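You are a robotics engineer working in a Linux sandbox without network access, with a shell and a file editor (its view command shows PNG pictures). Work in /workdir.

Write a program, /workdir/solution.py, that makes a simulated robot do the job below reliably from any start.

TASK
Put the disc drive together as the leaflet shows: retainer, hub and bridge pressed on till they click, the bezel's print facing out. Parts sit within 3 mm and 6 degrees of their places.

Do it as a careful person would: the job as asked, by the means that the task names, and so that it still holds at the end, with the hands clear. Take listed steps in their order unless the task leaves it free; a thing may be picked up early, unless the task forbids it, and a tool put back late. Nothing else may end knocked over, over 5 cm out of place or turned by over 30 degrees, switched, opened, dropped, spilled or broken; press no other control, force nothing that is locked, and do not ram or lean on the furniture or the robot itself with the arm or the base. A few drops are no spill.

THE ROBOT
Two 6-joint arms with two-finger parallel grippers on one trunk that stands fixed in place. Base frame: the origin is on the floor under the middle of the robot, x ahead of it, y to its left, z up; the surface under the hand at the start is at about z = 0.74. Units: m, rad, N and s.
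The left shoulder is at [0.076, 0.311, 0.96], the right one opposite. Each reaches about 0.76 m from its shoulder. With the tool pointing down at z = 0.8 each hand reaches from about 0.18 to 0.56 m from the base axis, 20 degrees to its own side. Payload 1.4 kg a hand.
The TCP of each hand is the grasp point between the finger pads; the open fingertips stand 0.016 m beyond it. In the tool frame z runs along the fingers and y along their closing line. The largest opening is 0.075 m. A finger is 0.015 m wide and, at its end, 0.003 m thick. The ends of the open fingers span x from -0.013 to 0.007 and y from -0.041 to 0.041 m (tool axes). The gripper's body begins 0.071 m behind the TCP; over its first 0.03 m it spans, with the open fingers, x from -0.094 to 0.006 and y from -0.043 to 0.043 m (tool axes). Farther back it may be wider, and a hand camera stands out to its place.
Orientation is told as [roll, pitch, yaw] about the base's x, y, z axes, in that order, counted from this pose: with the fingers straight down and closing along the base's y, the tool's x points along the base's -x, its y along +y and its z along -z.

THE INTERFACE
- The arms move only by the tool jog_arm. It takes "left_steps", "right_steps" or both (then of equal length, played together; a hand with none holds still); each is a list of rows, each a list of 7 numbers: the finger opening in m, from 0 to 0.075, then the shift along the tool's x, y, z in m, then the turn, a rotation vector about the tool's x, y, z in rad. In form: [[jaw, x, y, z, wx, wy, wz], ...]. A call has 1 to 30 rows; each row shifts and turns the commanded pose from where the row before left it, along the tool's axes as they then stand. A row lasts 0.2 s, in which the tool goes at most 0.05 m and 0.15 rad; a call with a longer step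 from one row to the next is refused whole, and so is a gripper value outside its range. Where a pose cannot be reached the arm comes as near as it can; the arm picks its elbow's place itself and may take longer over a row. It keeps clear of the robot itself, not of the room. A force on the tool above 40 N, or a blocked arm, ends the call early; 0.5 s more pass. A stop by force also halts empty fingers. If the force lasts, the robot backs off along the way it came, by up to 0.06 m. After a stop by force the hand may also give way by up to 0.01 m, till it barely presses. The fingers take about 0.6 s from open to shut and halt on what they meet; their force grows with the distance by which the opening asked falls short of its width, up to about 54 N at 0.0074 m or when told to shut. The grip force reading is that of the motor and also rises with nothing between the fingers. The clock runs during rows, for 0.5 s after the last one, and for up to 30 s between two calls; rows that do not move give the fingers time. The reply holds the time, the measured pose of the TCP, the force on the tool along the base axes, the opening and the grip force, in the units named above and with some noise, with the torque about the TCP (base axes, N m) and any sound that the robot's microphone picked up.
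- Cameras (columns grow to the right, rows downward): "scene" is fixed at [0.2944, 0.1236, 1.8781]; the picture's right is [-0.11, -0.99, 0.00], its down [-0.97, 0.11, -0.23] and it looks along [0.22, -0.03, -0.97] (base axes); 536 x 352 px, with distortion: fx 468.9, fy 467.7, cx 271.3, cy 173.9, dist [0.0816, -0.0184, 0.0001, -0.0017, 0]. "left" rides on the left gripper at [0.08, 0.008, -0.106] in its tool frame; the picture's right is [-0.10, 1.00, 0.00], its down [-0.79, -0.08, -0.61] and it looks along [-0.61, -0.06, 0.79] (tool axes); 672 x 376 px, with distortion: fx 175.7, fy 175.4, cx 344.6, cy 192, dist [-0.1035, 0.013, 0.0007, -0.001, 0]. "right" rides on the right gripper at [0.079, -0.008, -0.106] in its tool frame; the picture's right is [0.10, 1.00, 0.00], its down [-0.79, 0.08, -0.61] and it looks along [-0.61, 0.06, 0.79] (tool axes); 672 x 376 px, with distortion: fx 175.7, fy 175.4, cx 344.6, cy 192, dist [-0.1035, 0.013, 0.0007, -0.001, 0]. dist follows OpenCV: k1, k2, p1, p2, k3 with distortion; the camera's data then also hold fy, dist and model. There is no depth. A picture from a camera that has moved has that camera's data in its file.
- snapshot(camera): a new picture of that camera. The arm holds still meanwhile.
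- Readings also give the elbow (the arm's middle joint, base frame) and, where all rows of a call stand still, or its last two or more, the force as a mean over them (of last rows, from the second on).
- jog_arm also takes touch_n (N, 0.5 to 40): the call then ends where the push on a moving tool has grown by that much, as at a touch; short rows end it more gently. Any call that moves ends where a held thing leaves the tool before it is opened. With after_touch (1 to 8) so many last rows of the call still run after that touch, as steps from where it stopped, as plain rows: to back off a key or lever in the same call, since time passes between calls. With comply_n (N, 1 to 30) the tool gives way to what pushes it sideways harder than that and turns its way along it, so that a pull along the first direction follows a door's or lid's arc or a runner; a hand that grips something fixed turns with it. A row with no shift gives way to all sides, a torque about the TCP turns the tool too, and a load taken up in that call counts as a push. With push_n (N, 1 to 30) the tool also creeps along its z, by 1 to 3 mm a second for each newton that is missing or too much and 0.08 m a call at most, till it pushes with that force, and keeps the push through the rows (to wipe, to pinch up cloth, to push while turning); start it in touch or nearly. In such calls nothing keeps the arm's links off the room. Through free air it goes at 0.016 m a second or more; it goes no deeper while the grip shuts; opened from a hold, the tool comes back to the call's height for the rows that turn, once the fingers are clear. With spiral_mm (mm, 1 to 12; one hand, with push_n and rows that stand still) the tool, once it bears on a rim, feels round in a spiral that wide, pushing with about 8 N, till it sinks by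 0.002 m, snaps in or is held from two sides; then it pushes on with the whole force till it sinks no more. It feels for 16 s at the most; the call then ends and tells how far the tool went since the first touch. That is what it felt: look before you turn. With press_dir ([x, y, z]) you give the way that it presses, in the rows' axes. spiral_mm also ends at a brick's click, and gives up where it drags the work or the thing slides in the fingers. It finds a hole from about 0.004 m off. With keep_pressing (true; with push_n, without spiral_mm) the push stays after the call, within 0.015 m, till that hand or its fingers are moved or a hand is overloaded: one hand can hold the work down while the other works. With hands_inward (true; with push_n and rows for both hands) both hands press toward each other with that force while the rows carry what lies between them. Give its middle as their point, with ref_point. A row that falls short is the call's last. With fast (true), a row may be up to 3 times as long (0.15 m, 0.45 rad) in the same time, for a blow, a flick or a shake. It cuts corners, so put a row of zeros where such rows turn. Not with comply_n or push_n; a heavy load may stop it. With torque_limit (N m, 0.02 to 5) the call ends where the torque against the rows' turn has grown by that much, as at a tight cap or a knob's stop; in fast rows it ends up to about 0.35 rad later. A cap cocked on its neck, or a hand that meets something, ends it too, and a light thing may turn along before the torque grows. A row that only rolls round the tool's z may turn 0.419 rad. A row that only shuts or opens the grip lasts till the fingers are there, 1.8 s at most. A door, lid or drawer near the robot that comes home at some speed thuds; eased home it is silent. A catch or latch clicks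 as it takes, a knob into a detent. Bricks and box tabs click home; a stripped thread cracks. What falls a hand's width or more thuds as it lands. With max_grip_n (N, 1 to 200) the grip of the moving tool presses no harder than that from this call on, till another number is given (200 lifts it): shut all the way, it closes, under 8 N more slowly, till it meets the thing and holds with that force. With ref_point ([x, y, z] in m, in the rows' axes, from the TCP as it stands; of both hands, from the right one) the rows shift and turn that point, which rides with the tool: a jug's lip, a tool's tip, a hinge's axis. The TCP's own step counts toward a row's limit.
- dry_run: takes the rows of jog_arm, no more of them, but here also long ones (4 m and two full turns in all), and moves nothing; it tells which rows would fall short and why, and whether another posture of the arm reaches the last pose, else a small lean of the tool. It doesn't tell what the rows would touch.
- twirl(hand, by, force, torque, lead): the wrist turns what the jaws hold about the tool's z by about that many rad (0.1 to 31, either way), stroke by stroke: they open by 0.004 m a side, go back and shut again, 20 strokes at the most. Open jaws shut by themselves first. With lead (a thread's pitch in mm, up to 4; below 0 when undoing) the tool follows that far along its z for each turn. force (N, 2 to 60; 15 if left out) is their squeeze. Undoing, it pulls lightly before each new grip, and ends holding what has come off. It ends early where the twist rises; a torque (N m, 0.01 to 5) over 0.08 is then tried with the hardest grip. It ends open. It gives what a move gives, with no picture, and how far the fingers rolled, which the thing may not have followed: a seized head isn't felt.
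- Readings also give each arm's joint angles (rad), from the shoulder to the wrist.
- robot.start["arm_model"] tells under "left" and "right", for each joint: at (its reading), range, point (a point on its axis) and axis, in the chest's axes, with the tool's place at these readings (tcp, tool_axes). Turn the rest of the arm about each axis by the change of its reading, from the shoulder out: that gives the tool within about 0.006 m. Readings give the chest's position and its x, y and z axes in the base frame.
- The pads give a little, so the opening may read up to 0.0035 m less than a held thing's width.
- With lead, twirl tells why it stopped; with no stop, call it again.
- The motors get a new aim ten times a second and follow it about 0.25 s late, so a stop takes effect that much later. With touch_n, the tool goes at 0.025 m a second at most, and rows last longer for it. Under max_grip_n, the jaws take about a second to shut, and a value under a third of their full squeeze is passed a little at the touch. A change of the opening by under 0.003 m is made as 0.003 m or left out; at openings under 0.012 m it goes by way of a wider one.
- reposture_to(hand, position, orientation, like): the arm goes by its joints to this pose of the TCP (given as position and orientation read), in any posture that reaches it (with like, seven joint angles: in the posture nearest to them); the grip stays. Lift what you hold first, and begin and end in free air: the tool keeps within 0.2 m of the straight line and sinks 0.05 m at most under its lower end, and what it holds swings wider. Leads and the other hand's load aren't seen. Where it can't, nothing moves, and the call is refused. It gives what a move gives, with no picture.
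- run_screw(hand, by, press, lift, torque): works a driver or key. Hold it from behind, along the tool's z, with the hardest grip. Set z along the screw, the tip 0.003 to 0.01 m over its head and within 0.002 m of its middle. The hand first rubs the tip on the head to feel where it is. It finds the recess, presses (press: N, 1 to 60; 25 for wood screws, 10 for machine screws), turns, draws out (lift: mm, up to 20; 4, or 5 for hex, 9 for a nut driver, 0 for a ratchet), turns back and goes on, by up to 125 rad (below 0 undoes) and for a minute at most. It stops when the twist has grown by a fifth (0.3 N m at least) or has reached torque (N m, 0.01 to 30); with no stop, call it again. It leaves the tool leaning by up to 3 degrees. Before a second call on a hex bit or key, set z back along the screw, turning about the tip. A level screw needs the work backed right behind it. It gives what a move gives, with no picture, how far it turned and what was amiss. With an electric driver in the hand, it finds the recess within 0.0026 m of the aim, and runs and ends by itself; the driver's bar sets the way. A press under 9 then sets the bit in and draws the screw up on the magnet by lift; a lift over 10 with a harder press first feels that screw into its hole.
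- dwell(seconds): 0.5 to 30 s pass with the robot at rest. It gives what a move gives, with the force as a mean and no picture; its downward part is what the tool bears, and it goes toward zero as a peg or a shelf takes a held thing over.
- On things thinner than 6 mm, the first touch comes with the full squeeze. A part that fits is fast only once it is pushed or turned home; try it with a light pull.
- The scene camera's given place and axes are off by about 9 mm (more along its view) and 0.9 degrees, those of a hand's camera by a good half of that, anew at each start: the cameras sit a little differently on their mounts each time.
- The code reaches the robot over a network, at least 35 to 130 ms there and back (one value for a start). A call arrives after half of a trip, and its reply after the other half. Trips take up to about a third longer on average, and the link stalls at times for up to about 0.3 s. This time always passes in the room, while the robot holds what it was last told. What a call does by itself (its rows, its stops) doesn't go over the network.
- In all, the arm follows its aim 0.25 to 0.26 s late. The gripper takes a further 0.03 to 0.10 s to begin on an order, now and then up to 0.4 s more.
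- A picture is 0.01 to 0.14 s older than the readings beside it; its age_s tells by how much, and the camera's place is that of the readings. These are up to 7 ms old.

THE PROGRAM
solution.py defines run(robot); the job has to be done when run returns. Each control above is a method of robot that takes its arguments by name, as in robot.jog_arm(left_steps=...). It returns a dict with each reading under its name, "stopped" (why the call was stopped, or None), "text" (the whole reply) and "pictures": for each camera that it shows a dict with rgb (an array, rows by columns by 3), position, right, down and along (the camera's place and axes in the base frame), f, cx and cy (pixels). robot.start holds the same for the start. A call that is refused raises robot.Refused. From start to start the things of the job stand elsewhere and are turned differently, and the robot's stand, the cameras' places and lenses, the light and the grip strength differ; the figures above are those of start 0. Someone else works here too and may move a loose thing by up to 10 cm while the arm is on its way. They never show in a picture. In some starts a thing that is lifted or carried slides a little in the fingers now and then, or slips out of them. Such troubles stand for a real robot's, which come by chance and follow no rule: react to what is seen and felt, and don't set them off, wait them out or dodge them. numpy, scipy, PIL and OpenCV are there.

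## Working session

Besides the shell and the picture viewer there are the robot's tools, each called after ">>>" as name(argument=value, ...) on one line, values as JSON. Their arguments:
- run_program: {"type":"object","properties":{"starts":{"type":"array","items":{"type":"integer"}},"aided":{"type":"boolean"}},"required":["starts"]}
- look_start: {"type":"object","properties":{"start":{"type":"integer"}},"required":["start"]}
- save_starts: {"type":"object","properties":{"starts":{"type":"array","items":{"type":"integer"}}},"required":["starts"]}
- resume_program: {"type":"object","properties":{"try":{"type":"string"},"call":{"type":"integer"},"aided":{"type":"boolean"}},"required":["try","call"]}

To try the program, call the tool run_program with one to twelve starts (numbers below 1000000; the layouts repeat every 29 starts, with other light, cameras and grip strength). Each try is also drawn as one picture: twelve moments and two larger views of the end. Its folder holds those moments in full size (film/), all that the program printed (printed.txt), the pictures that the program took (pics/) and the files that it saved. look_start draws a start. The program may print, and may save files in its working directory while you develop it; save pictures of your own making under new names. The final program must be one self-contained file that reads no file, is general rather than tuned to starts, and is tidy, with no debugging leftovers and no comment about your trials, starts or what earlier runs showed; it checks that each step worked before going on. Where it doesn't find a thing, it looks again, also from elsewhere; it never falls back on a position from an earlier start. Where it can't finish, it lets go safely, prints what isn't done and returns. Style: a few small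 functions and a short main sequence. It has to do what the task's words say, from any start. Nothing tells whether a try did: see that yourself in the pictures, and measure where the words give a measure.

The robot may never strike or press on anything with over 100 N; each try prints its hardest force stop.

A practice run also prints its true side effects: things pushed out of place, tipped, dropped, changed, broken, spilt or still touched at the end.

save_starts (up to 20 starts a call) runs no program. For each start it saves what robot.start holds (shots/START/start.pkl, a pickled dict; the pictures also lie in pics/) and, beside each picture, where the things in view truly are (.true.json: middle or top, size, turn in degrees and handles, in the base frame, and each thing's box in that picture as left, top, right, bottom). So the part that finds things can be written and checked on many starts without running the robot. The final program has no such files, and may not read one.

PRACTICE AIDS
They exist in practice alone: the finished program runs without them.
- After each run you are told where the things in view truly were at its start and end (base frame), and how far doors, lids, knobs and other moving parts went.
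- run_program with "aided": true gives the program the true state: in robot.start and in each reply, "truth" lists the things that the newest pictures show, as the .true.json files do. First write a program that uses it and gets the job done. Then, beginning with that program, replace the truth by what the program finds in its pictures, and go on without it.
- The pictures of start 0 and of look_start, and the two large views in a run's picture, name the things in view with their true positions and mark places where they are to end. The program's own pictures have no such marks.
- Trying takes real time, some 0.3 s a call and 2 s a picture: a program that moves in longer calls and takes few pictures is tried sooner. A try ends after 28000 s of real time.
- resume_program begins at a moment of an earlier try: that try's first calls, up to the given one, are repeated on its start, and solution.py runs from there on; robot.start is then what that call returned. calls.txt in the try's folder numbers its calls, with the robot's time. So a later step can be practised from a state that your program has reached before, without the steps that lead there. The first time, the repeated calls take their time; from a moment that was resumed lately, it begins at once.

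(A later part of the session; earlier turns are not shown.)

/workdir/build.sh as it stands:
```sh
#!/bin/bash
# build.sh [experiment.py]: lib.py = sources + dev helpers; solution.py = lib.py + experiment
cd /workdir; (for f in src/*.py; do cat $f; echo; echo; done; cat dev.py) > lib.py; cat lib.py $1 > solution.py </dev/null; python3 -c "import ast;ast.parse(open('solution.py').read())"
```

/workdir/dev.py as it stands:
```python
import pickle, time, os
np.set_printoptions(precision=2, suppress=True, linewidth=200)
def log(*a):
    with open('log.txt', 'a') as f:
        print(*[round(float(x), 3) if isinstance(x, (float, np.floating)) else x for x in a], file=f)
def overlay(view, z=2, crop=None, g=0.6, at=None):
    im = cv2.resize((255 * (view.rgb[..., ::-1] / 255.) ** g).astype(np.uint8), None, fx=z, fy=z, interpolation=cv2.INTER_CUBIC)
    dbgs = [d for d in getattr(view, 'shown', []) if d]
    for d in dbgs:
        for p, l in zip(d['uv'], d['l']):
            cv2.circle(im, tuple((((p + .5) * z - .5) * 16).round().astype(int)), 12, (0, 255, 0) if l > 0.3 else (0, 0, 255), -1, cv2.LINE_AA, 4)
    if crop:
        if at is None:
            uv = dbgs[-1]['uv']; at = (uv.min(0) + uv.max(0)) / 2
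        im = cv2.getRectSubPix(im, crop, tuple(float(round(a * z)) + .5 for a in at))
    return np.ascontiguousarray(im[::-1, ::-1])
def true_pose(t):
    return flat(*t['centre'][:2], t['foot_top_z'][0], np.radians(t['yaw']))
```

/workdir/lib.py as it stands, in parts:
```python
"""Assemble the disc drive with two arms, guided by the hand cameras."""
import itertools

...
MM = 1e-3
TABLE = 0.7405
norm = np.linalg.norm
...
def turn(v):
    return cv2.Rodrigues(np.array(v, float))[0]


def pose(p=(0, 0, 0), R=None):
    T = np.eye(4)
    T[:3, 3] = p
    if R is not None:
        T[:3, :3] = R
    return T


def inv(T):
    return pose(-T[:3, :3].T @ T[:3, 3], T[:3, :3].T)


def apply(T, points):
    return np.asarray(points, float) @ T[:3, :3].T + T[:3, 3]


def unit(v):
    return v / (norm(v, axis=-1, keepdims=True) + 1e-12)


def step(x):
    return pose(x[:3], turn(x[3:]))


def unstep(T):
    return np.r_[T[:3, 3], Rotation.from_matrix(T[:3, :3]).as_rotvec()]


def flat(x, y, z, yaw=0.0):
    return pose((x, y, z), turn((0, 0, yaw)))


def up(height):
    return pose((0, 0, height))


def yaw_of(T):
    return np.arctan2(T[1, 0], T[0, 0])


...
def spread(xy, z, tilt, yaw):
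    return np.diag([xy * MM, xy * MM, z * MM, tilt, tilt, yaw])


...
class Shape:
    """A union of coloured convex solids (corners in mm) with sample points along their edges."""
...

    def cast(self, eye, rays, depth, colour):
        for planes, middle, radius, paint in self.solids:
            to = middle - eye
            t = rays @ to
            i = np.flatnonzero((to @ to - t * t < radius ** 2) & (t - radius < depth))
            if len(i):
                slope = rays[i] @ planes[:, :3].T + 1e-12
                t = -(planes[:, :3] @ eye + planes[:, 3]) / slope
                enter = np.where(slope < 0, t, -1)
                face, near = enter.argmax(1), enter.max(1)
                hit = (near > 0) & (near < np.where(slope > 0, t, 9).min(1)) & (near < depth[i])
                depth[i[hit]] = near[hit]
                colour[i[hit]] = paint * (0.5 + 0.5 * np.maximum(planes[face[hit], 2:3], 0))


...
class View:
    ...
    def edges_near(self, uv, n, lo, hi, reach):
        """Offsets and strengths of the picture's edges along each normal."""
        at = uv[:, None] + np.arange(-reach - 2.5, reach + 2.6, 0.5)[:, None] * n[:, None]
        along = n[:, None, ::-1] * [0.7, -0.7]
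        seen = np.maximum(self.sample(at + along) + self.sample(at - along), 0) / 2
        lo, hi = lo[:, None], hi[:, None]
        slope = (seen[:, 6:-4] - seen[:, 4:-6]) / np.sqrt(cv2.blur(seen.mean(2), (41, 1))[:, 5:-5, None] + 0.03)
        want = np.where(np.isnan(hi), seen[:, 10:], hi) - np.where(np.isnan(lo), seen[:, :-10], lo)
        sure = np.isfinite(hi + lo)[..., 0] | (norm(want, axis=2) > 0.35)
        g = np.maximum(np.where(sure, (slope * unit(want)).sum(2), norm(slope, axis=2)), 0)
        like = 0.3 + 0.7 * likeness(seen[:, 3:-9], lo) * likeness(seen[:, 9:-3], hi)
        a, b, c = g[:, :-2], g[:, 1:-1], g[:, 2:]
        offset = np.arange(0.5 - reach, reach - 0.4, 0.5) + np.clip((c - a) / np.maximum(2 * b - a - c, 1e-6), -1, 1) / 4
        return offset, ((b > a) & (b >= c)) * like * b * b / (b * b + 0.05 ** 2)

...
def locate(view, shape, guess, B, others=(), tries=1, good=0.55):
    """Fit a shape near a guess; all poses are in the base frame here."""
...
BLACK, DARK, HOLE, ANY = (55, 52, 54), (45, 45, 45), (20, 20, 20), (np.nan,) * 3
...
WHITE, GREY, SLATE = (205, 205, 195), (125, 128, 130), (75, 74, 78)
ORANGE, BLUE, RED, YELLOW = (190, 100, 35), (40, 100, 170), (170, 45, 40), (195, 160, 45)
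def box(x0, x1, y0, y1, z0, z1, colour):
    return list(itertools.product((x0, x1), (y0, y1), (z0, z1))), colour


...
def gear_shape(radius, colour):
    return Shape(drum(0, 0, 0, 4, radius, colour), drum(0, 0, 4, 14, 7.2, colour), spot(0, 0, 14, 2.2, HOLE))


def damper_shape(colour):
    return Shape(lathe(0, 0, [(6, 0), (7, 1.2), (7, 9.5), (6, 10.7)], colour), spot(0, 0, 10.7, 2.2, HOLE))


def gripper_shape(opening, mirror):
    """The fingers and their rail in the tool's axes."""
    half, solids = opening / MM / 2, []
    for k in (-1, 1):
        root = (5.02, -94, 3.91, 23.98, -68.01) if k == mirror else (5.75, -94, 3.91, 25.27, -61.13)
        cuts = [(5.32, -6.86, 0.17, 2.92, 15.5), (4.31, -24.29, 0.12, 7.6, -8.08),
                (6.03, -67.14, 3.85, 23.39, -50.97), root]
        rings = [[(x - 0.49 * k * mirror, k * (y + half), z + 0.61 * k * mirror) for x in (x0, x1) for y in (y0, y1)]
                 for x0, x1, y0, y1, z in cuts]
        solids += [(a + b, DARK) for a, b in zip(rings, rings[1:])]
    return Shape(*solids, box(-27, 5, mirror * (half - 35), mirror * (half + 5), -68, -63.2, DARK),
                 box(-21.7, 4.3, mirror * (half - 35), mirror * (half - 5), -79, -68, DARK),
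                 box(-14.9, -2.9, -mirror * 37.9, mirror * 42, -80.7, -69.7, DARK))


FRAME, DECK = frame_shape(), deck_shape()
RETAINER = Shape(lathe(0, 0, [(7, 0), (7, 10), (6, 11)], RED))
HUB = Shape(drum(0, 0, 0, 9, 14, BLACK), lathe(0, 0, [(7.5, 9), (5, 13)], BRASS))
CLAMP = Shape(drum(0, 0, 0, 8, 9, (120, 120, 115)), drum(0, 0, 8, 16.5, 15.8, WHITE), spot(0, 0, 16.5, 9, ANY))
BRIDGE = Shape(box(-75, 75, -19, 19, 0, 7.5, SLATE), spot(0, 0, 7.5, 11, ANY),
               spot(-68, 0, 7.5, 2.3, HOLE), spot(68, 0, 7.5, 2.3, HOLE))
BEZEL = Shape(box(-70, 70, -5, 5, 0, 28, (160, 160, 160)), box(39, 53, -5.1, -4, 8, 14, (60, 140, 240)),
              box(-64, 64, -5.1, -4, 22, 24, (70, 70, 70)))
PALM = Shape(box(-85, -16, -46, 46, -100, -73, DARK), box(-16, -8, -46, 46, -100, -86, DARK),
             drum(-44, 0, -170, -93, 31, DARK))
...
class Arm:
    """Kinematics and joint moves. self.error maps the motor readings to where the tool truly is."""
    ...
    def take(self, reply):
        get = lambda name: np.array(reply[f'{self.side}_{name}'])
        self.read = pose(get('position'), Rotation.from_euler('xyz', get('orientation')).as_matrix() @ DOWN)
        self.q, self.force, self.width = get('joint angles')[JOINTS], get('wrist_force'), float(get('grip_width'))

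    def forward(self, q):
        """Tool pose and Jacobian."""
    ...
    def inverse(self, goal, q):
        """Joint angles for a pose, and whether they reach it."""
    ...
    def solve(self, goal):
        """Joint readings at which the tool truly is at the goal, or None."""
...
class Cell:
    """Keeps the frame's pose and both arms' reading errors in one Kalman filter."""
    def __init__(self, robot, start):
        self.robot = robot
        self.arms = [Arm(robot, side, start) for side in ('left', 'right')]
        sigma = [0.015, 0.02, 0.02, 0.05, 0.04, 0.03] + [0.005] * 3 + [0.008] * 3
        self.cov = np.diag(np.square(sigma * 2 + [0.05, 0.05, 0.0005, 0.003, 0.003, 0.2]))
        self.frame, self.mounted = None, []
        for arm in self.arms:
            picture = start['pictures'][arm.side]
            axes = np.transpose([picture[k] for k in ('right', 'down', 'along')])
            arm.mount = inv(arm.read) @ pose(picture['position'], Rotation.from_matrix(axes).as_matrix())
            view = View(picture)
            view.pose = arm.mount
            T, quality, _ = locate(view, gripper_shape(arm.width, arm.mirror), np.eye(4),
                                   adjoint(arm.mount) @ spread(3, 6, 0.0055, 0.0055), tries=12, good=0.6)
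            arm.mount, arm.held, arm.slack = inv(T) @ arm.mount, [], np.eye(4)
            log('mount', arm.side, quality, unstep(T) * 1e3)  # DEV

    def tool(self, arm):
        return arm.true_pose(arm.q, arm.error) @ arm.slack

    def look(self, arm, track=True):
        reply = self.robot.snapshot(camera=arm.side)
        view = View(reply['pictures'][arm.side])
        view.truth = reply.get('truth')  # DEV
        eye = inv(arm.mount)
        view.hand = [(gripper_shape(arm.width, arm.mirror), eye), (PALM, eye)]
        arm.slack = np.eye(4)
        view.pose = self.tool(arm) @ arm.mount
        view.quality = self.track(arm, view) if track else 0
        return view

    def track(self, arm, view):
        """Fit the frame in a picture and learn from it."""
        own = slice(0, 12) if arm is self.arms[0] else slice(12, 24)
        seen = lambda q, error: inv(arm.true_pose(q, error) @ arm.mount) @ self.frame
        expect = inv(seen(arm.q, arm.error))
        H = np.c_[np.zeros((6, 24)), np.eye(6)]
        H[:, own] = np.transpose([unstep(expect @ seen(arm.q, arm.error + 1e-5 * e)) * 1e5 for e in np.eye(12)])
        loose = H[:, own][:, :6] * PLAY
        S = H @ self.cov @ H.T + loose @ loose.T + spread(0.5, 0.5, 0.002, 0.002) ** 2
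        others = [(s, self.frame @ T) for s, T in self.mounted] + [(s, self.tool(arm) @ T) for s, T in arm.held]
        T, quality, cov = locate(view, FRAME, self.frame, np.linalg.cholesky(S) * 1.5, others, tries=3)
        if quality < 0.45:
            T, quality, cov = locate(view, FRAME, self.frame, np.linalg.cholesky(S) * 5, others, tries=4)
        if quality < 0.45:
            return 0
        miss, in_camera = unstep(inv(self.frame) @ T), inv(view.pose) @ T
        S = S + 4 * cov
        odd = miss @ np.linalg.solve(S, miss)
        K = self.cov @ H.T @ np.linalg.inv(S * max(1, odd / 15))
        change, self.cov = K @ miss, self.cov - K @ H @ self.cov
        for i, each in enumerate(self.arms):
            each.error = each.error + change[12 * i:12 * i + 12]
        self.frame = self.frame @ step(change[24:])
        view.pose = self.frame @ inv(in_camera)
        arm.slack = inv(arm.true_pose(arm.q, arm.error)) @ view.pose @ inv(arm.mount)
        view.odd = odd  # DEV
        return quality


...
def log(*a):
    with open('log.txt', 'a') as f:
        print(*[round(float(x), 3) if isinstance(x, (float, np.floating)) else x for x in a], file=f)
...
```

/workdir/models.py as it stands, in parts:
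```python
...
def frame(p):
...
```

View /workdir/v/b.png

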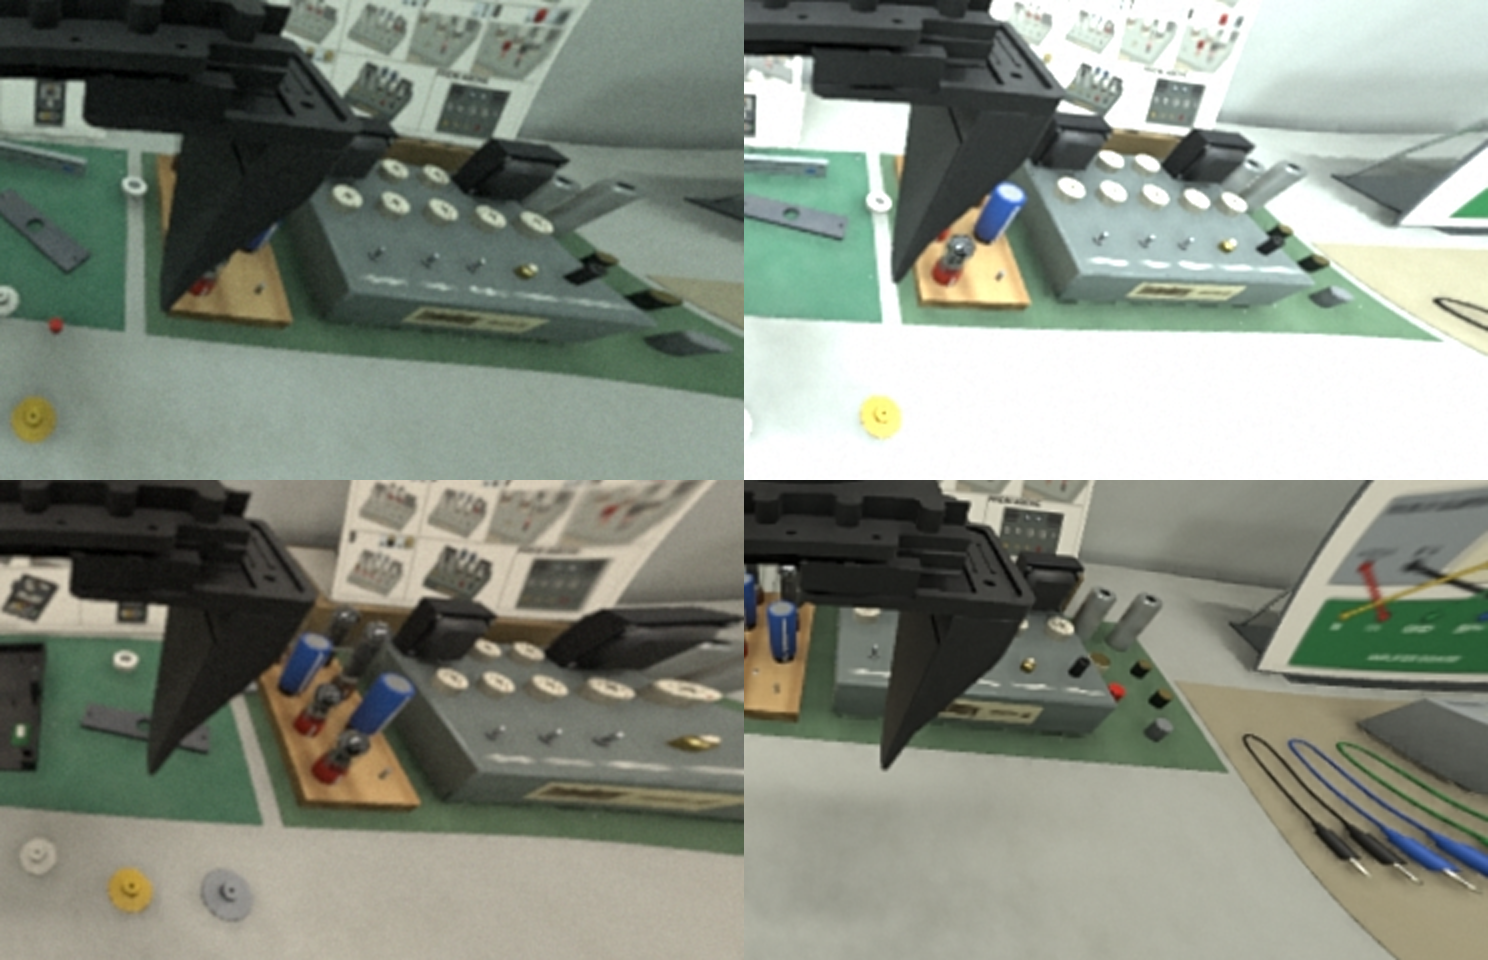

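View /workdir/runs/009_start15/film.png

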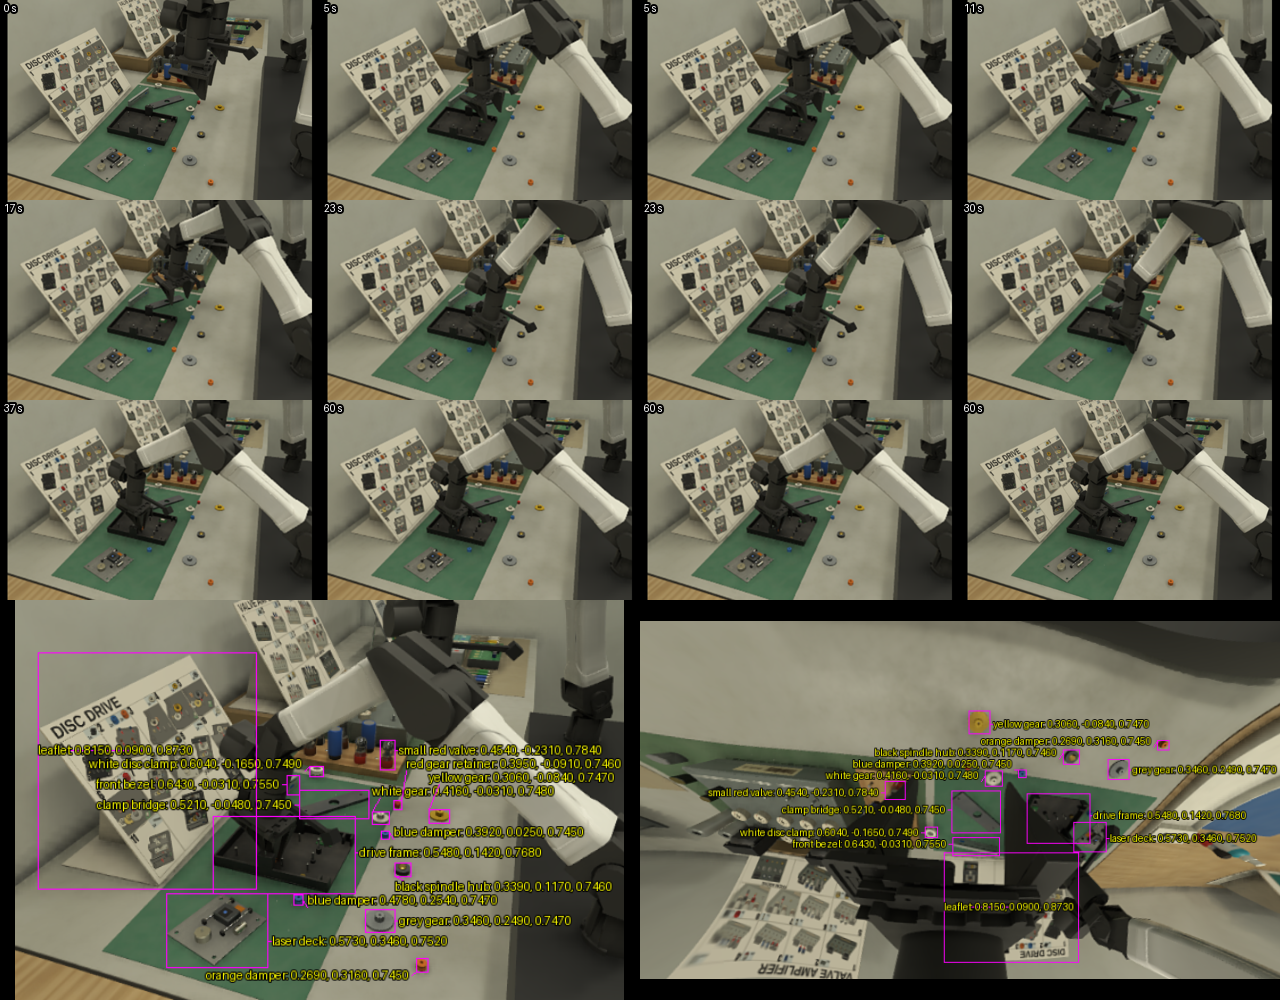

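```bash
cd /workdir; cat > an.py <<'E'
from lib import *;from plot import *
D=[]
for s in (15,19):
    st,lg=pickle.load(open(f'runs/007_start{s}/log.pkl','rb'))
    for tag,side,r,_,cmd in lg[12:]:
        a=Arm(None,side,st);a.take(r);qc,ok=a.inverse(pose(*cmd),a.q);Jm=a.forward(a.q)[1]
        if ok and abs(qc-a.q).max()<.08:D.append((qc-a.q,Jm,np.r_[a.force,r[side+'_moment']]))
for lam in (1e-3,.01,.03,.1,.2,.3,.5,1,3,100):
    A=np.vstack([-np.linalg.solve(Jm@Jm.T+np.diag([0]*3+[lam]*3),Jm*dq)[:3] for dq,Jm,w in D]);b=np.concatenate([w[:3] for _,_,w in D])
    K=np.linalg.lstsq(A,b,rcond=None)[0];print(lam,K,(A@K-b).std(),b.std())
E
python3 an.py; python3 -c "
import cv2,glob;from plot import grid
im=cv2.imread('runs/009_start15/film/07_30s.png');print(im.shape);h,w=im.shape[:2]
cv2.imwrite('v/b.png',cv2.resize((255*(im[int(h*.2):int(h*.85),int(w*.4):int(w*.8)]/255.)**.6).astype('uint8'),None,fx=2,fy=2,interpolation=cv2.INTER_CUBIC))"
```

```text
0.001 [14.35 28.26 15.88  5.78  1.5   5.16] 2.0492906732215284 3.8868196632962206
0.01 [14.7  32.2  17.62  7.94  0.21  4.76] 2.0239999419046515 3.8868196632962206
0.03 [15.24 38.2  22.01 10.72 -1.51  4.51] 2.0197572001658357 3.8868196632962206
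0.1 [16.57 47.52 37.74 10.99 -6.46  4.22] 2.1308014209719977 3.8868196632962206
0.2 [ 17.77  50.94  54.5    7.38 -17.25   3.91] 2.27575331674138 3.8868196632962206
0.3 [ 17.86  51.48  65.87   4.86 -31.5    3.62] 2.368893298923958 3.8868196632962206
0.5 [ 15.83  50.95  80.26   2.31 -47.97   2.71] 2.476433829186174 3.8868196632962206
1 [ 14.87  49.3   97.23   0.21 -34.75  -0.11] 2.5901363249899245 3.8868196632962206
3 [ 16.76  47.23 113.89  -1.51 -20.73 -13.46] 2.692070050391657 3.8868196632962206
100 [ 18.38  45.95 124.26  -2.87 -19.13 -84.93] 2.744317932556643 3.8868196632962206
(400, 640, 3)
```

View /workdir/v/b.png

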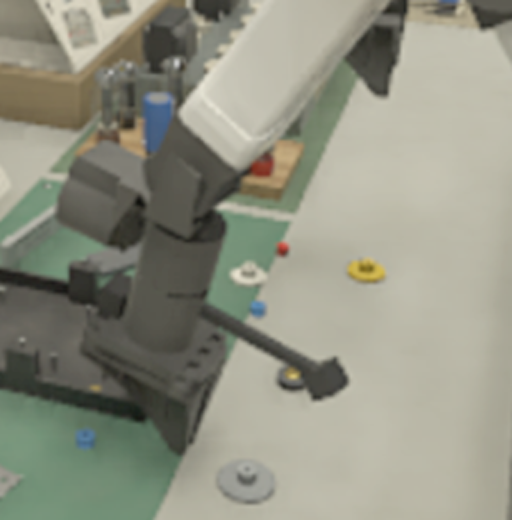

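```bash
cd /workdir; cat > src/d_arm.py <<'E'
# ---------------------------------------------------------------- one arm

JOINTS = [0, 1, 3, 4, 5, 6]
SWING, SHOULDER, ELBOW = 0, 1, 2
DOWN = np.diag([-1.0, 1, -1])
TIP = np.array([-0.5, 0, 15.5]) * MM
STIFFNESS = np.array([80, 80, 80, 10, 10, 10])
LEAST_STEP = np.array([5, 7, 12, 0.8, 0.8, 1.5]) * 1e-3


class Trouble(Exception):
    """A step did not work out."""


class Arm:
    """Kinematics and joint moves. self.error holds the joint offsets and the shift of the arm's foot."""

    def __init__(self, robot, side, start):
        model, chest = start['arm_model'][side], np.array(start['chest position'])
        self.robot, self.side, self.mirror = robot, side, 1 if side == 'left' else -1
        self.zero, self.limits = np.array(model['at'])[JOINTS], np.array(model['range'])[JOINTS] + [0.05, -0.05]
        self.limits[ELBOW, 0] = 0.5
        self.pivots, self.axes = np.array(model['point'])[JOINTS] + chest, unit(np.array(model['axis'])[JOINTS])
        self.home = pose(model['tcp'] + chest, Rotation.from_matrix(np.transpose(model['tool_axes'])).as_matrix())
        square = np.array([0, 0, 1, 1, 1, 0]) * np.pi / 2
        self.home, self.axes, self.pivots = self.chain(square)
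        self.zero, self.error, self.slack, self.held = square, np.zeros(12), np.eye(4), None
        self.friction = np.array([[-9, -26, -17, -19, -14, -17], [9, 21, 17, 19, 14, 17]]) * 1e-3
        self.take(start)
        self.aim, self.jaw, self.clicks = self.forward(self.q), self.width, 0
        self.usual = self.inverse(pose((0.4, 0.15 * self.mirror, 0.85), DOWN))

    def take(self, reply):
        self.q = np.array(reply[self.side + '_joint angles'])[JOINTS]
        self.width = reply[self.side + '_grip_width']
        self.force = np.array(reply[self.side + '_wrist_force'])  # DEV

    def chain(self, q):
        T, axes, pivots = np.eye(4), [], []
        for axis, pivot, angle in zip(self.axes, self.pivots, q - self.zero):
            axes.append(T[:3, :3] @ axis)
            pivots.append(apply(T, pivot))
            R = turn(axis * angle)
            T = T @ pose(pivot - R @ pivot, R)
        return T @ self.home, np.array(axes), np.array(pivots)

    def forward(self, q):
        return self.chain(q)[0]

    def jacobian(self, q):
        """How the fingertips shift and turn with each joint."""
        T, axes, pivots = self.chain(q)
        return np.c_[np.cross(axes, apply(T, TIP) - pivots), axes].T

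    def inverse(self, goal):
        """Joint angles for a pose; out of reach, the elbow comes out stretched beyond its limit."""
        wrist = np.r_[self.pivots[5, :2], self.pivots[4, 2]]
        motion = goal @ inv(self.home)
        x, y, z = apply(motion, wrist) - self.pivots[0]
        swing = -np.arctan2(y, x)
        R = turn((0, 0, swing)) @ motion[:3, :3]
        pitch, sway, roll = np.arctan2(R[0, 2], R[2, 2]), -np.arcsin(np.clip(R[1, 2], -1, 1)), np.arctan2(R[1, 0], R[1, 1])
        foot, upper, fore, hand = np.diff([*self.pivots[:4], wrist], axis=0) @ [1, 0, 1j]
        span = np.hypot(x, y) + 1j * z - foot - hand * np.exp(-1j * pitch)
        bend = (abs(span) ** 2 - abs(upper) ** 2 - abs(fore) ** 2) / (2 * abs(upper * fore))
        elbow = np.angle(fore / upper) + np.arccos(np.clip(bend, -1, 1))
        shoulder = np.angle((upper + fore * np.exp(-1j * elbow)) / span)
        return self.zero + [swing, shoulder, elbow, pitch - shoulder - elbow, sway, roll]

    def footing(self, error):
        drift = self.forward(self.usual)[:3, 3] - self.forward(self.usual + error[:6])[:3, 3]
        return pose(self.pivots[0] + drift) @ step(error[6:]) @ pose(-self.pivots[0])

    def true_pose(self, q, error):
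        return self.footing(error) @ self.forward(q + error[:6])

    @property
    def tool(self):
        """Where the tool truly is; self.slack is what the latest picture added to the readings."""
        return self.true_pose(self.q, self.error) @ self.slack

    def solve(self, goals):
        """The joint readings at which the tool truly is at each goal."""
        foot, slack = inv(self.footing(self.error)), inv(self.slack)
        return np.array([self.inverse(foot @ T @ slack) for T in goals]) - self.error[:6]

    def margin(self, q):
        """How far the joints stay from their limits."""
        return np.minimum(q - self.limits[:, 0], self.limits[:, 1] - q).min(-1)

    def play(self, aims, **options):
        """Send joint aims, one a row."""
        rows = []
        for q in aims:
            T = self.forward(np.clip(q, *(self.limits + [-0.045, 0.045]).T))
            way = unstep(inv(self.aim) @ T)
            n = int(max(norm(way[:3]) / 0.049, norm(way[3:]) / 0.148)) + 1
            rows += [[float(self.jaw), *unstep(inv(step(way * i / n)) @ step(way * (i + 1) / n)).tolist()]
                     for i in range(n)]
            self.aim = T
        for first in range(0, len(rows), 30):
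            reply = self.robot.jog_arm(**{self.side + '_steps': rows[first:first + 30]}, **options)
            self.take(reply)
            self.clicks += 'click' in reply['text']
            heard(self, reply)  # DEV
            if reply['stopped']:
                self.aim = self.forward(self.q)
                raise Trouble(reply['stopped'])

    def lead(self, way):
        """How far the aim must run ahead of each joint that is to turn that way."""
        return np.where(way > 0, self.friction[1], self.friction[0]) * (abs(way) > 1e-4)

    def follow(self, path, rest=2):
        """Go along joint positions. The last row takes the strain off, so that nothing creeps on."""
        ways = np.diff([self.q, *path], axis=0)
        aims = [q + self.lead(way) for q, way in zip(path, ways)]
        self.play(aims + aims[-1:] * rest + [path[-1]])

    def share(self, way, still):
        """The same motion of the fingertips, as nearly as it goes with some joints left still."""
        J = self.jacobian(self.q + way / 2) * np.array([1, 1, 0.05 if still[SHOULDER] else 1, 0.02, 0.02, 0.1])[:, None]
        return np.linalg.lstsq(J * ~still, J @ way, rcond=1e-9)[0] * ~still

    def nudge(self, way):
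        """A small step in free air, from which the joints' friction is learnt."""
        way = way * (abs(way) >= LEAST_STEP)
        goal = self.q + way
        self.follow([goal])
        log('   nudge', way * 1e3, 'left', (goal - self.q) * 1e3)  # DEV
        for j in np.flatnonzero(way):
            k = int(way[j] > 0)
            size = abs(self.friction[k, j] + 0.4 * np.clip(goal[j] - self.q[j], -0.008, 0.008))
            self.friction[k, j] = np.sign(way[j]) * np.clip(size, 0.004, 0.04)

    def glide(self, goal, pace=0.012):
        """Go straight to a pose nearby."""
        now = self.tool
        way = unstep(inv(now) @ goal)
        n = int(max(norm(way[:3]) / pace, norm(way[3:]) / 0.1)) + 1
        path = self.solve([now @ step(way * (i + 1) / n) for i in range(n)])
        if self.margin(path[-1]) < -0.02:
            raise Trouble('out of reach')
        still = abs(path - self.q).max(0) < LEAST_STEP
        self.follow([self.q + self.share(q - self.q, still) for q in path])

    def travel(self, goal):
        """Go by the joints to a pose, the fingertips never below the straight line."""
        end = self.solve([goal])[0]
        if self.margin(end) < -0.02:
            raise Trouble('out of reach')
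        speed = self.jacobian((self.q + end) / 2) @ (end - self.q)
        n = int(max(norm(speed[:3]) / 0.035, norm(speed[3:]) / 0.13)) + 1
        height = lambda q: apply(self.forward(q), TIP)[2]
        path = []
        for t in np.r_[np.arange(0.5, n), n] / n:
            q = self.q + t * (end - self.q)
            sag = (1 - t) * height(self.q) + t * height(end) - height(q)
            q[SHOULDER] += max(sag, 0) / min(self.jacobian(q)[2, SHOULDER], -0.1)
            path.append(q)
        self.follow(path)

    def grip(self, jaw, **options):
        self.jaw = jaw
        self.play([self.q], **options)
E
python3 - <<'E'
s=open('/workdir/src/b_vis.py').read()
s=s.replace('''    def cast(self, eye, rays, depth, colour):''','''    def distance(self, points):
        """About how far each point lies outside the shape."""
        return np.min([(points @ planes[:, :3].T + planes[:, 3]).max(1) for planes, *_ in self.solids], axis=0)

    def cast(self, eye, rays, depth, colour):''')
s=s.replace('''        sure = np.isfinite(hi + lo)[..., 0] | (norm(want, axis=2) > 0.35)
        g = np.maximum(np.where(sure, (slope * unit(want)).sum(2), norm(slope, axis=2)), 0)
''','''        sure = np.isfinite(hi + lo)[..., 0] | (norm(after - before, axis=2) > 0.35)
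        hue = unit(after + 0.03) - unit(before + 0.03)
        g = np.where(sure, (slope * unit(after - before)).sum(2), norm(slope, axis=2))
        g = np.where(norm(hue, axis=2) > 0.3, np.minimum(norm(slope, axis=2), 4 * (slope * unit(hue)).sum(2)), g)
        g = np.maximum(g, 0)
''').replace('''        want = np.where(np.isnan(hi), seen[:, 10:], hi) - np.where(np.isnan(lo), seen[:, :-10], lo)
''','''        before, after = np.where(np.isnan(lo), seen[:, :-10], lo), np.where(np.isnan(hi), seen[:, 10:], hi)
''')
open('/workdir/src/b_vis.py','w').write(s)
s=open('/workdir/src/c_models.py').read()
s=s.replace('''def gripper_shape(opening, mirror):
    """The fingers and their rail in the tool's axes."""
    half, solids = opening / MM / 2, []''','''@functools.cache
def gripper_shape(opening, mirror):
    """The fingers and their rail in the tool's axes."""
    half, solids = opening / MM / 2, []''')
s+='''CAMERA = Shape(box(64, 100, -22, 22, -130, -92, DARK), box(-15, 64, -10, 10, -135, -105, DARK))
'''
open('/workdir/src/c_models.py','w').write(s)
s=open('/workdir/src/a_geo.py').read().replace('import itertools','import functools\nimport itertools\nfrom dataclasses import dataclass')
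open('/workdir/src/a_geo.py','w').write(s)
E
cat > src/c_parts.py <<'E'
@dataclass(eq=False)
class Part:
    name: str
    shape: Shape
    seat: tuple                 # its place in the frame (mm)
    depth: float                # how far it slides down there (mm)
    holds: list                 # fingertip place (mm), width (mm) and yaws (None for any) of each grasp
    turns: int = 0              # in how many yaws it fits; 0 for a round part
    clicks: bool = False
    pose: np.ndarray = None     # where it was last seen
    in_hand: np.ndarray = None  # its pose in the tool's axes while it is held
    in_frame: np.ndarray = None  # its pose in the frame's axes once it is mounted

    @property
    def radius(self):
        return norm(self.shape.corners[:, :2], axis=1).max()


def leaflet():
    """The parts in the order of the leaflet's steps."""
    small, pinion, lengthwise = [((0, 0, 0), 14, None)], [((0, 0, 4), 14, None)], (0, np.pi)
    blue, orange = damper_shape(BLUE), damper_shape(ORANGE)
    return [Part('blue damper', blue, (-40, 80, 4), 18, small),
            Part('blue damper', blue, (40, 80, 4), 18, small),
            Part('orange damper', orange, (-40, -10, 4), 18, small),
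            Part('orange damper', orange, (40, -10, 4), 18, small),
            Part('white gear', gear_shape(16.3, WHITE), (-36, -56, 5), 15, pinion),
            Part('yellow gear', gear_shape(18.3, YELLOW), (-10, -56, 10), 15, pinion),
            Part('grey gear', gear_shape(21.5, GREY), (19, -56, 15), 21, pinion),
            Part('retainer', RETAINER, (19, -56, 29), 7, small, clicks=True),
            Part('deck', DECK, (0, 35, 15), 7, [((0, 17.7, 2.6), 31, lengthwise), ((0, -29, 2.6), 24, None)], 1),
            Part('hub', HUB, (0, 6, 29), 8, [((0, 0, 0), 28, None)], clicks=True),
            Part('bridge', BRIDGE, (0, 6, 46), 8, [((0, 0, 0), 38, lengthwise)], 2, clicks=True),
            Part('clamp', CLAMP, (0, 6, 46), 8, [((0, 0, 9), 32, None)]),
            Part('bezel', BEZEL, (0, -97, 4), 17, [((0, 0, 12), 10, lengthwise)], 1)]
E
python3 - <<'E'
s=open('/workdir/src/e_cell.py').read()
s=s.replace('''arm.mount = inv(arm.read) @ pose(''','''arm.mount = inv(arm.aim) @ pose(''').replace('arm.mount, arm.held, arm.slack = inv(T) @ arm.mount, [], np.eye(4)','arm.mount = inv(T) @ arm.mount')
s=s.replace('''    def tool(self, arm):
        return arm.true_pose(arm.q, arm.error) @ arm.slack

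''','''    def scene(self, but=None):
        """Shape and pose of everything that is known."""
        for arm in self.arms:
            if arm.held:
                arm.held.pose = arm.tool @ arm.held.in_hand
        for part in self.parts:
            if part.in_frame is not None:
                part.pose = self.frame.pose @ part.in_frame
        return [(p.shape, p.pose) for p in [self.frame, *self.parts] if p is not but and p.pose is not None]

''').replace('self.tool(arm)','arm.tool')
s=s.replace("self.frame, self.mounted = None, []","""towers = [((x, 6, 28), width, (yaw, yaw + np.pi)) for x in (-68.3, 68.3) for width, yaw in ((27, 0), (12.5, np.pi / 2))]
        self.frame, self.parts = Part('frame', FRAME, (0, 0, 0), 0, towers, 1), leaflet()""")
a=s.index("    def track(")
t=s[a:].replace("others = [(s, self.frame @ T) for s, T in self.mounted] + [(s, arm.tool @ T) for s, T in arm.held]","others = OTH").replace('self.frame','self.frame.pose').replace('OTH','self.scene(but=self.frame)')
s=s[:a]+t
s=s.replace("view.quality = self.track(arm, view) if track else 0","view.quality = self.track(arm, view) if self.frame.pose is not None and arm.held is not self.frame else 0\n        record(self, arm, view)  # DEV").replace("def look(self, arm, track=True)","def look(self, arm)")
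open('/workdir/src/e_cell.py','w').write(s)
E
cat > src/g_plan.py <<'E'
# ---------------------------------------------------------------- choosing grasps

ROUND = np.arange(24) * np.pi / 12
PITCHES = np.arange(0, -0.81, -0.1)


@dataclass(eq=False)
class Grasp:
    arm: Arm
    tool: np.ndarray            # the tool's pose in the part's axes
    width: float
    pitch: float
    cost: float


def hold_pose(point, yaw, pitch):
    """The tool with the lowest corner of its fingertips at a point's height and its pads around that point."""
    x = (6.5 * min(1, -pitch / 0.5) - 1.5) * MM
    rise = (5.3 * MM - x) * np.sin(-pitch)
    return up(rise) @ flat(*point, yaw) @ pose(R=turn((0, pitch, 0)) @ DOWN) @ pose((-x, 0, -TIP[2]))


def clutter(cell, part, around):
    """Edge points of everything else near a place."""
    points = np.vstack([apply(T, shape.points[::2]) for shape, T in cell.scene(but=part)] + [cell.obstacles])
    far = norm(points[:, :2] - around[:2, 3], axis=1)
    return points[(far < 0.15 + part.radius) & (far > 6 * MM)]


def clearance(arm, tool, opening, points):
    local = apply(inv(tool), points)
    local = local[(abs(local - [0, 0, -0.07]) < [0.115, 0.075, 0.1]).all(1)]
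    if len(local) == 0:
        return 0.015
    return min(0.015, *(s.distance(local).min() for s in (gripper_shape(opening, arm.mirror), PALM, CAMERA)))


def strain(arm, tools, opening, points, lift=0.04):
    """How awkward each tool pose is: near the joints' limits or near other things."""
    q = arm.solve(tools)
    margin = np.minimum(arm.margin(q), arm.margin(arm.solve([up(lift) @ T for T in tools])))
    cost = 4 * np.maximum(0.15 - margin, 0) + 2 * np.maximum(1 - q[:, ELBOW], 0) + 0.15 * abs(q[:, 5])
    for i in np.flatnonzero(margin > 0.02):
        cost[i] += 3 * np.exp(-clearance(arm, tools[i], opening, points) / 0.004)
    return np.where(margin > 0.02, cost, np.inf)


def grasps(cell, part, at, holds):
    """The ways to take a part that lies at a pose, the best first."""
    points, found = clutter(cell, part, at), []
    for arm, (point, width, yaws) in itertools.product(cell.arms, holds):
        ways = list(itertools.product(ROUND if yaws is None else yaws, PITCHES))
        tools = [hold_pose(np.array(point) * MM, *way) for way in ways]
        costs = strain(arm, [at @ T for T in tools], (width + 16) * MM, points)
        found += [Grasp(arm, T, width * MM, pitch, cost + 3 * pitch ** 2 - pitch)
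                  for T, (_, pitch), cost in zip(tools, ways, costs) if np.isfinite(cost)]
    return sorted(found, key=lambda grasp: grasp.cost)


def seating(cell, part, grasp):
    """Cost and pose (in the frame's axes) of the best way to seat a part that is held like this."""
    yaws = np.arange(part.turns) * np.pi if part.turns else ROUND
    seats = [flat(*np.array(part.seat) * MM, yaw) for yaw in yaws]
    points = clutter(cell, part, cell.frame.pose @ seats[0])
    costs = strain(grasp.arm, [cell.frame.pose @ T @ up(2 * MM) @ grasp.tool for T in seats], grasp.width + 9 * MM, points)
    return costs.min(), seats[costs.argmin()]
E
cat > src/h_handle.py <<'E'
# ---------------------------------------------------------------- taking, carrying and seating

SAFE = TABLE + 0.085


def raised(arm, tool, height):
    """A pose above the tool's with the fingertips at that height, drawn back and leant as far as the reach needs."""
    tip = apply(tool, TIP)
    out = unit((tip - arm.pivots[0]) * [1, 1, 0])
    top = np.r_[tip[:2], height]
    ways = sorted(itertools.product(np.arange(0, 0.2, 0.01), np.arange(0, 0.5, 0.05)), key=lambda w: w[0] + 0.3 * w[1])
    for back, lean in ways:
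        T = pose(top - back * out, turn(lean * np.cross(out, (0, 0, 1)))) @ pose(-tip) @ tool
        q = arm.solve([T])[0]
        if arm.margin(q) > 0.03 and q[ELBOW] > 0.6:
            return T
    raise Trouble('out of reach')


def rise(arm, height=SAFE):
    now = apply(arm.tool, TIP)[2]
    if now < height - 0.01:
        if now < height - 0.05:
            arm.glide(raised(arm, arm.tool, now + 0.025))
        arm.glide(raised(arm, arm.tool, height), 0.02)


def go_over(arm, tool, height=SAFE):
    rise(arm, height)
    arm.travel(raised(arm, tool, height))


def line_up(arm, measure, gap, tolerance, span=0.0):
    """Bring the tool to where a turn of the shoulder alone lowers it by about gap onto the measured goal."""
    for attempt in range(9):
        way = arm.solve([measure()])[0] - arm.q
        J = arm.jacobian(arm.q)
        way = arm.share(way, (abs(way) < 1.5 * LEAST_STEP) & [True, False, True, False, False, False])
        height = -J[2, SHOULDER] * way[SHOULDER]
        way[SHOULDER] = 0
        off = J @ way
        miss = norm(off[:2]) + span * abs(off[5])
        level = abs(height - gap) < 2.5 * MM + 0.2 * gap
        log('  line_up', attempt, 'height', height * 1e3, 'off', off * 1e3)  # DEV
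        if level and miss < tolerance * (1 + attempt / 6):
            return height
        way[SHOULDER] = 0 if level else (gap - height) / J[2, SHOULDER]
        arm.nudge(way)
    raise Trouble('the hand does not settle')


def sink(arm, depth):
    """Lower the tool a little by the shoulder alone; the wrist is left ready to give way."""
    J = arm.jacobian(arm.q)
    way = np.zeros(6)
    way[SHOULDER] = -depth / J[2, SHOULDER]
    aim = arm.q + way + arm.lead(way)
    aim[3] += 0.6 * arm.friction[0, 3]
    arm.play([aim - way / 2, aim, aim, aim])


def take(cell, part, grasp):
    arm, top = grasp.arm, part.shape.corners[:, 2].max()
    reach = top - apply(grasp.tool, TIP)[2] + 8 * MM

    def measure(height):
        spot_part(cell, cell.look(arm), part)
        return up(height) @ part.pose @ grasp.tool

    arm.jaw = grasp.width + 16 * MM
    go_over(arm, part.pose @ grasp.tool)
    arm.glide(measure(reach), 0.02)
    line_up(arm, lambda: measure(reach - 4 * MM), 4 * MM, 3 * MM, 0.03)
    arm.glide(up(4 * MM) @ part.pose @ grasp.tool)
    sink(arm, line_up(arm, lambda: measure(0), 3 * MM, 1.2 * MM, 0.02) + 1.5 * MM)
    arm.grip(0, max_grip_n=25)
    view = cell.look(arm)
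    log('  gripped', arm.width, grasp.width, 'tip z', (apply(arm.tool, TIP)[2] - TABLE) * 1e3)  # DEV
    if abs(arm.width - grasp.width + 1 * MM) > 3.5 * MM:
        raise Trouble('the fingers missed the ' + part.name)
    part.in_hand = inv(arm.tool) @ part.pose
    part.in_hand[1, 3] -= apply(part.in_hand @ grasp.tool, TIP)[1]
    arm.held = part
    check_hold(cell, arm, view, spread(1.5, 0.5, 0.02, 0.05))


def check_hold(cell, arm, view, B):
    part = arm.held
    T, quality, _ = locate(view, part.shape, arm.tool @ part.in_hand, B * ([1] * 5 + [1 if part.turns else 0.01]),
                           cell.scene(but=part), tries=2)
    log('  hold', quality, unstep(inv(arm.tool @ part.in_hand) @ T) * 1e3, 'at', (inv(arm.tool) @ T)[:3, 3] * 1e3, versus(cell, view, part, T))  # DEV
    part.in_hand = inv(arm.tool) @ T


def seat_part(cell, arm, seat):
    part = arm.held
    entry = lambda height: cell.frame.pose @ seat @ up(part.depth * MM + height) @ inv(part.in_hand)

    def measure():
        check_hold(cell, arm, cell.look(arm), spread(0.7, 0.1, 0.01, 0.01))
        return entry(0)

    go_over(arm, entry(0))
    measure()
    arm.glide(entry(10 * MM))
    for attempt in range(5):
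        measure()
        arm.glide(entry(4 * MM))
        sink(arm, line_up(arm, measure, 2.5 * MM, 0.4 * MM, part.radius * (part.turns > 0)) + 4 * MM)
        measure()
        sunk = (entry(0) - arm.tool)[2, 3]
        log(' SUNK', sunk * 1e3, unstep(inv(cell.frame.pose @ seat) @ arm.tool @ part.in_hand) * 1e3)  # DEV
        if sunk > 2 * MM:
            break
        arm.glide(entry(6 * MM))
    arm.glide(entry(-(part.depth + 2) * MM), 0.005)
    measure()
    if part.clicks:
        for force in (10, 18, 26):
            press(arm, force)
            measure()


def press(arm, force):
    J = arm.jacobian(arm.q)
    way = -force * J[2] / STIFFNESS
    way[1:3] += arm.lead(way)[1:3]
    start = arm.q
    arm.play([start + way * t for t in (0.2, 0.4, 0.6, 0.8, 1, 1, 1)])
    log('  press', force, arm.force, J @ (arm.q - start) * 1e3, arm.clicks)  # DEV
    arm.play([arm.q + way / 2, arm.q])


def let_go(cell, arm, by=9 * MM):
    cell.scene()
    arm.held = None
    arm.grip(min(arm.width + by, 0.075))
    rise(arm)
E
cat >> dev.py <<'E'
REC = []; TRUTH = {}; CALLS = [0]
def heard(arm, reply):
    CALLS[0] += 1; TRUTH['clock'] = reply['clock']
    odd = [l for l in reply['text'].split('\n') if not l.startswith(('left', 'right', 'chest', 'clock'))]
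    if odd or reply['stopped']: log('  !!', reply['clock'], reply['stopped'], odd)
def record(cell, arm, view):
    CALLS[0] += 1
    for t in view.truth or []:
        if t['name'] == 'drive frame': TRUTH['frame'] = t
    view.n = len(REC)
    REC.append(dict(side=arm.side, q=arm.q, pose=view.pose, width=arm.width, mount=arm.mount, truth=view.truth, tf=TRUTH.get('frame'), quality=view.quality, error=arm.error,
                    parts=[(p.pose, p.in_frame, p.in_hand if arm.held is p else None) for p in [cell.frame] + cell.parts]))
    log('    look', view.n, 'call', CALLS[0], 't', TRUTH.get('clock'), arm.side, 'q', view.quality, 'odd', round(getattr(view, 'odd', 0)), 'slack', (unstep(arm.slack) * 1e3).round(1))
def truth_of(truth, part, near):
    ts = [t for t in truth or [] if t['name'].endswith(part.name)]
    return min(ts, key=lambda t: norm(t['centre'] - near[:3, 3])) if ts else None
def versus(cell, view, part, T):
    t = truth_of(view.truth, part, T)
    if not t or 'frame' not in TRUTH: return ''
    mine = apply(inv(cell.frame.pose) @ T, (0, 0, t['size'][2] / 2)); true = apply(inv(true_pose(TRUTH['frame'])), t['centre'])
    return f"err {((mine - true) * 1e3).round(1)} true-seat {((true - [0, 0, t['size'][2] / 2]) * 1e3 - part.seat).round(1)} tilt {t['tilt']}"
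E
cat > exp/e3.py <<'E'
import traceback
def spot_part(cell, view, part):
    t=truth_of(view.truth,part,part.pose);G=part.pose
    if t:
        G=cell.frame.pose@inv(true_pose(TRUTH['frame']))@true_pose(t)
        G=flat(*G[:2,3],TABLE,yaw_of(G) if part.turns else yaw_of(part.pose))
    T,q,_=locate(view,part.shape,G,spread(4,.5,.02,.03 if part.turns else 1e-4),cell.scene(but=part),tries=3)
    log('  spot',part.name,q,versus(cell,view,part,T));part.pose=flat(*T[:3,3],yaw_of(T))
def run(robot):
    c=Cell(robot,robot.start);tr=list(robot.start['truth']);TRUTH['frame']=tr[0];c.frame.pose=true_pose(tr[0]);c.obstacles=np.zeros((0,3))
    for p in c.parts:
        t=truth_of(tr,p,c.frame.pose@pose(np.array(p.seat)*MM))
        if t:tr.remove(t);p.pose=true_pose(t)
    try:
        for a in c.arms:a.travel(raised(a,pose((.25,.4*a.mirror,.9),DOWN),.9))
        for a in c.arms:
            for p in ((.3,.1*a.mirror,.9),(.36,.05*a.mirror,.83)):
                a.travel(raised(a,flat(*p,-.5*a.mirror)@pose(R=DOWN),p[2]));c.look(a)
            a.travel(raised(a,pose((.25,.4*a.mirror,.9),DOWN),.9))
        last=None
        for p in c.parts[:8]:
            if p.pose is None:continue
            t0=time.time();G=grasps(c,p,p.pose,p.holds);opts=[]
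            for a in c.arms:
                for pitch in PITCHES:
                    g=next((g for g in G if g.arm is a and g.pitch==pitch),None)
                    if g:
                        cost,seat=seating(c,p,g);opts.append((cost+g.cost,g,seat))
            if not opts:continue
            cost,g,seat=min(opts,key=lambda o:o[0]);log('PART',p.name,p.seat,cost,g.cost,g.arm.side,g.pitch,time.time()-t0)
            if not np.isfinite(cost):continue
            if last and last is not g.arm:last.travel(raised(last,pose((.25,.4*last.mirror,.9),DOWN),.9))
            last=g.arm
            try:
                take(c,p,g);seat_part(c,g.arm,seat);p.in_frame=seat
            except Trouble:log(traceback.format_exc())
            let_go(c,g.arm);v=c.look(g.arm);log('DONE',p.name,versus(c,v,p,p.pose))
    finally:pickle.dump(REC,open('rec.pkl','wb'))
E
./build.sh exp/e3.py; cat > an.py <<'E'
from lib import *
st=pickle.load(open('shots/26/start.pkl','rb'));c=Cell(None,st);a=c.arms[1]
rng=np.random.default_rng(0)
for i in range(4):
    q=np.array([.3,.8,1.2,.8,1.5,0])+rng.uniform(-.5,.5,6);print((a.inverse(a.forward(q))-q)*1e3)
tr=pickle.load(open('layouts.pkl','rb'))[26];c.frame.pose=true_pose(tr[0]);c.obstacles=np.zeros((0,3))
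for p in c.parts:
    t=truth_of(tr,p,c.frame.pose)
    if t:tr.remove(t);p.pose=true_pose(t)
for p in c.parts:
    if p.pose is None:continue
    t0=time.time();G=grasps(c,p,p.pose,p.holds);t1=time.time()
    if G:g=G[0];print(p.name,len(G),g.arm.side,g.pitch,g.cost,seating(c,p,g)[0],t1-t0,time.time()-t1)
E
python3 an.py; cat log.txt; rm log.txt
```

```text
[-874.      0.     -0.02    0.03 -484.94 -825.57]
[-813.36   -0.02    0.04   -0.06 -490.16  994.41]
[-1314.9      0.      -0.01     0.02  -584.82   -83.03]
[-199.49    0.     -0.01    0.02 -199.69 -294.43]
blue damper 258 right 0.0 0.07376395975693797 inf 0.33918309211730957 0.0075778961181640625
blue damper 161 left 0.0 0.0866799224967015 inf 0.15149974822998047 0.006955146789550781
orange damper 244 left 0.0 0.07325527439079652 0.49785088099046443 0.173309326171875 0.04289746284484863
white gear 130 right 0.0 0.08446419505229237 0.2777674103753267 0.18701386451721191 0.058569908142089844
yellow gear 129 right 0.0 0.27100063457836354 0.186205764758945 0.19326543807983398 0.03567314147949219
grey gear 128 right 0.0 0.08133944070958082 0.15810673032682798 0.1382148265838623 0.02724146842956543
retainer 143 right 0.0 0.07893044942063707 0.09712638581403495 0.22296500205993652 0.019942760467529297
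deck 132 left 0.0 0.3095019317367395 inf 0.18426132202148438 0.001990079879760742
hub 258 right 0.0 0.07207371541060129 0.24369196429530293 0.2712976932525635 0.041979074478149414
bridge 1 right -0.8 3.5192513578663505 0.23201462200859285 0.030954360961914062 0.020554780960083008
clamp 169 right 0.0 0.14133513932938715 0.2503294944145034 0.2693331241607666 0.030445098876953125
mount left 0.583 [ 0.67 -0.37  1.93 -2.56 -0.08  5.53]
mount right 0.636 [ 4.05 -0.74 -3.82 -5.36 -9.81  2.12]
```

```bash
cd /workdir; python3 - <<'E'
s=open('src/d_arm.py').read()
s=s.replace("return self.zero + [swing, shoulder, elbow, pitch - shoulder - elbow, sway, roll]","return self.zero + np.sign(self.axes.sum(1)) * [-swing, shoulder, elbow, pitch - shoulder - elbow, sway, roll]")
open('src/d_arm.py','w').write(s)
E
./build.sh exp/e3.py; python3 an.py; rm log.txt
```

```text
[ 0.07  0.   -0.02  0.03 -0.01  0.06]
[ 0.09 -0.02  0.04 -0.06  0.04  0.11]
[ 0.09  0.   -0.01  0.02  0.05  0.11]
[ 0.07  0.   -0.01  0.02  0.03  0.05]
blue damper 258 right 0.0 0.07376395975693797 inf 0.3501861095428467 0.0076198577880859375
blue damper 161 left 0.0 0.0866799224967015 inf 0.16438531875610352 0.0075190067291259766
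orange damper 244 left 0.0 0.07325527439079652 0.49785088099046443 0.18318581581115723 0.043561458587646484
white gear 130 right 0.0 0.08446419505229237 0.2777674103753267 0.19791007041931152 0.057935476303100586
yellow gear 129 right 0.0 0.27100063457836354 0.186205764758945 0.19886136054992676 0.03674030303955078
grey gear 128 right 0.0 0.08133944070958082 0.15810673032682798 0.14280366897583008 0.027246952056884766
retainer 143 right 0.0 0.07893044942063707 0.09712638581403495 0.23042917251586914 0.01959395408630371
deck 132 left 0.0 0.3095019317367395 inf 0.19269561767578125 0.0020313262939453125
hub 258 right 0.0 0.07207371541060129 0.24369196429530293 0.28447461128234863 0.041570186614990234
bridge 1 right -0.8 3.5192513578663505 0.23201462200859285 0.03157806396484375 0.02214956283569336
clamp 169 right 0.0 0.14133513932938715 0.2503294944145034 0.28098607063293457 0.03177976608276367
```

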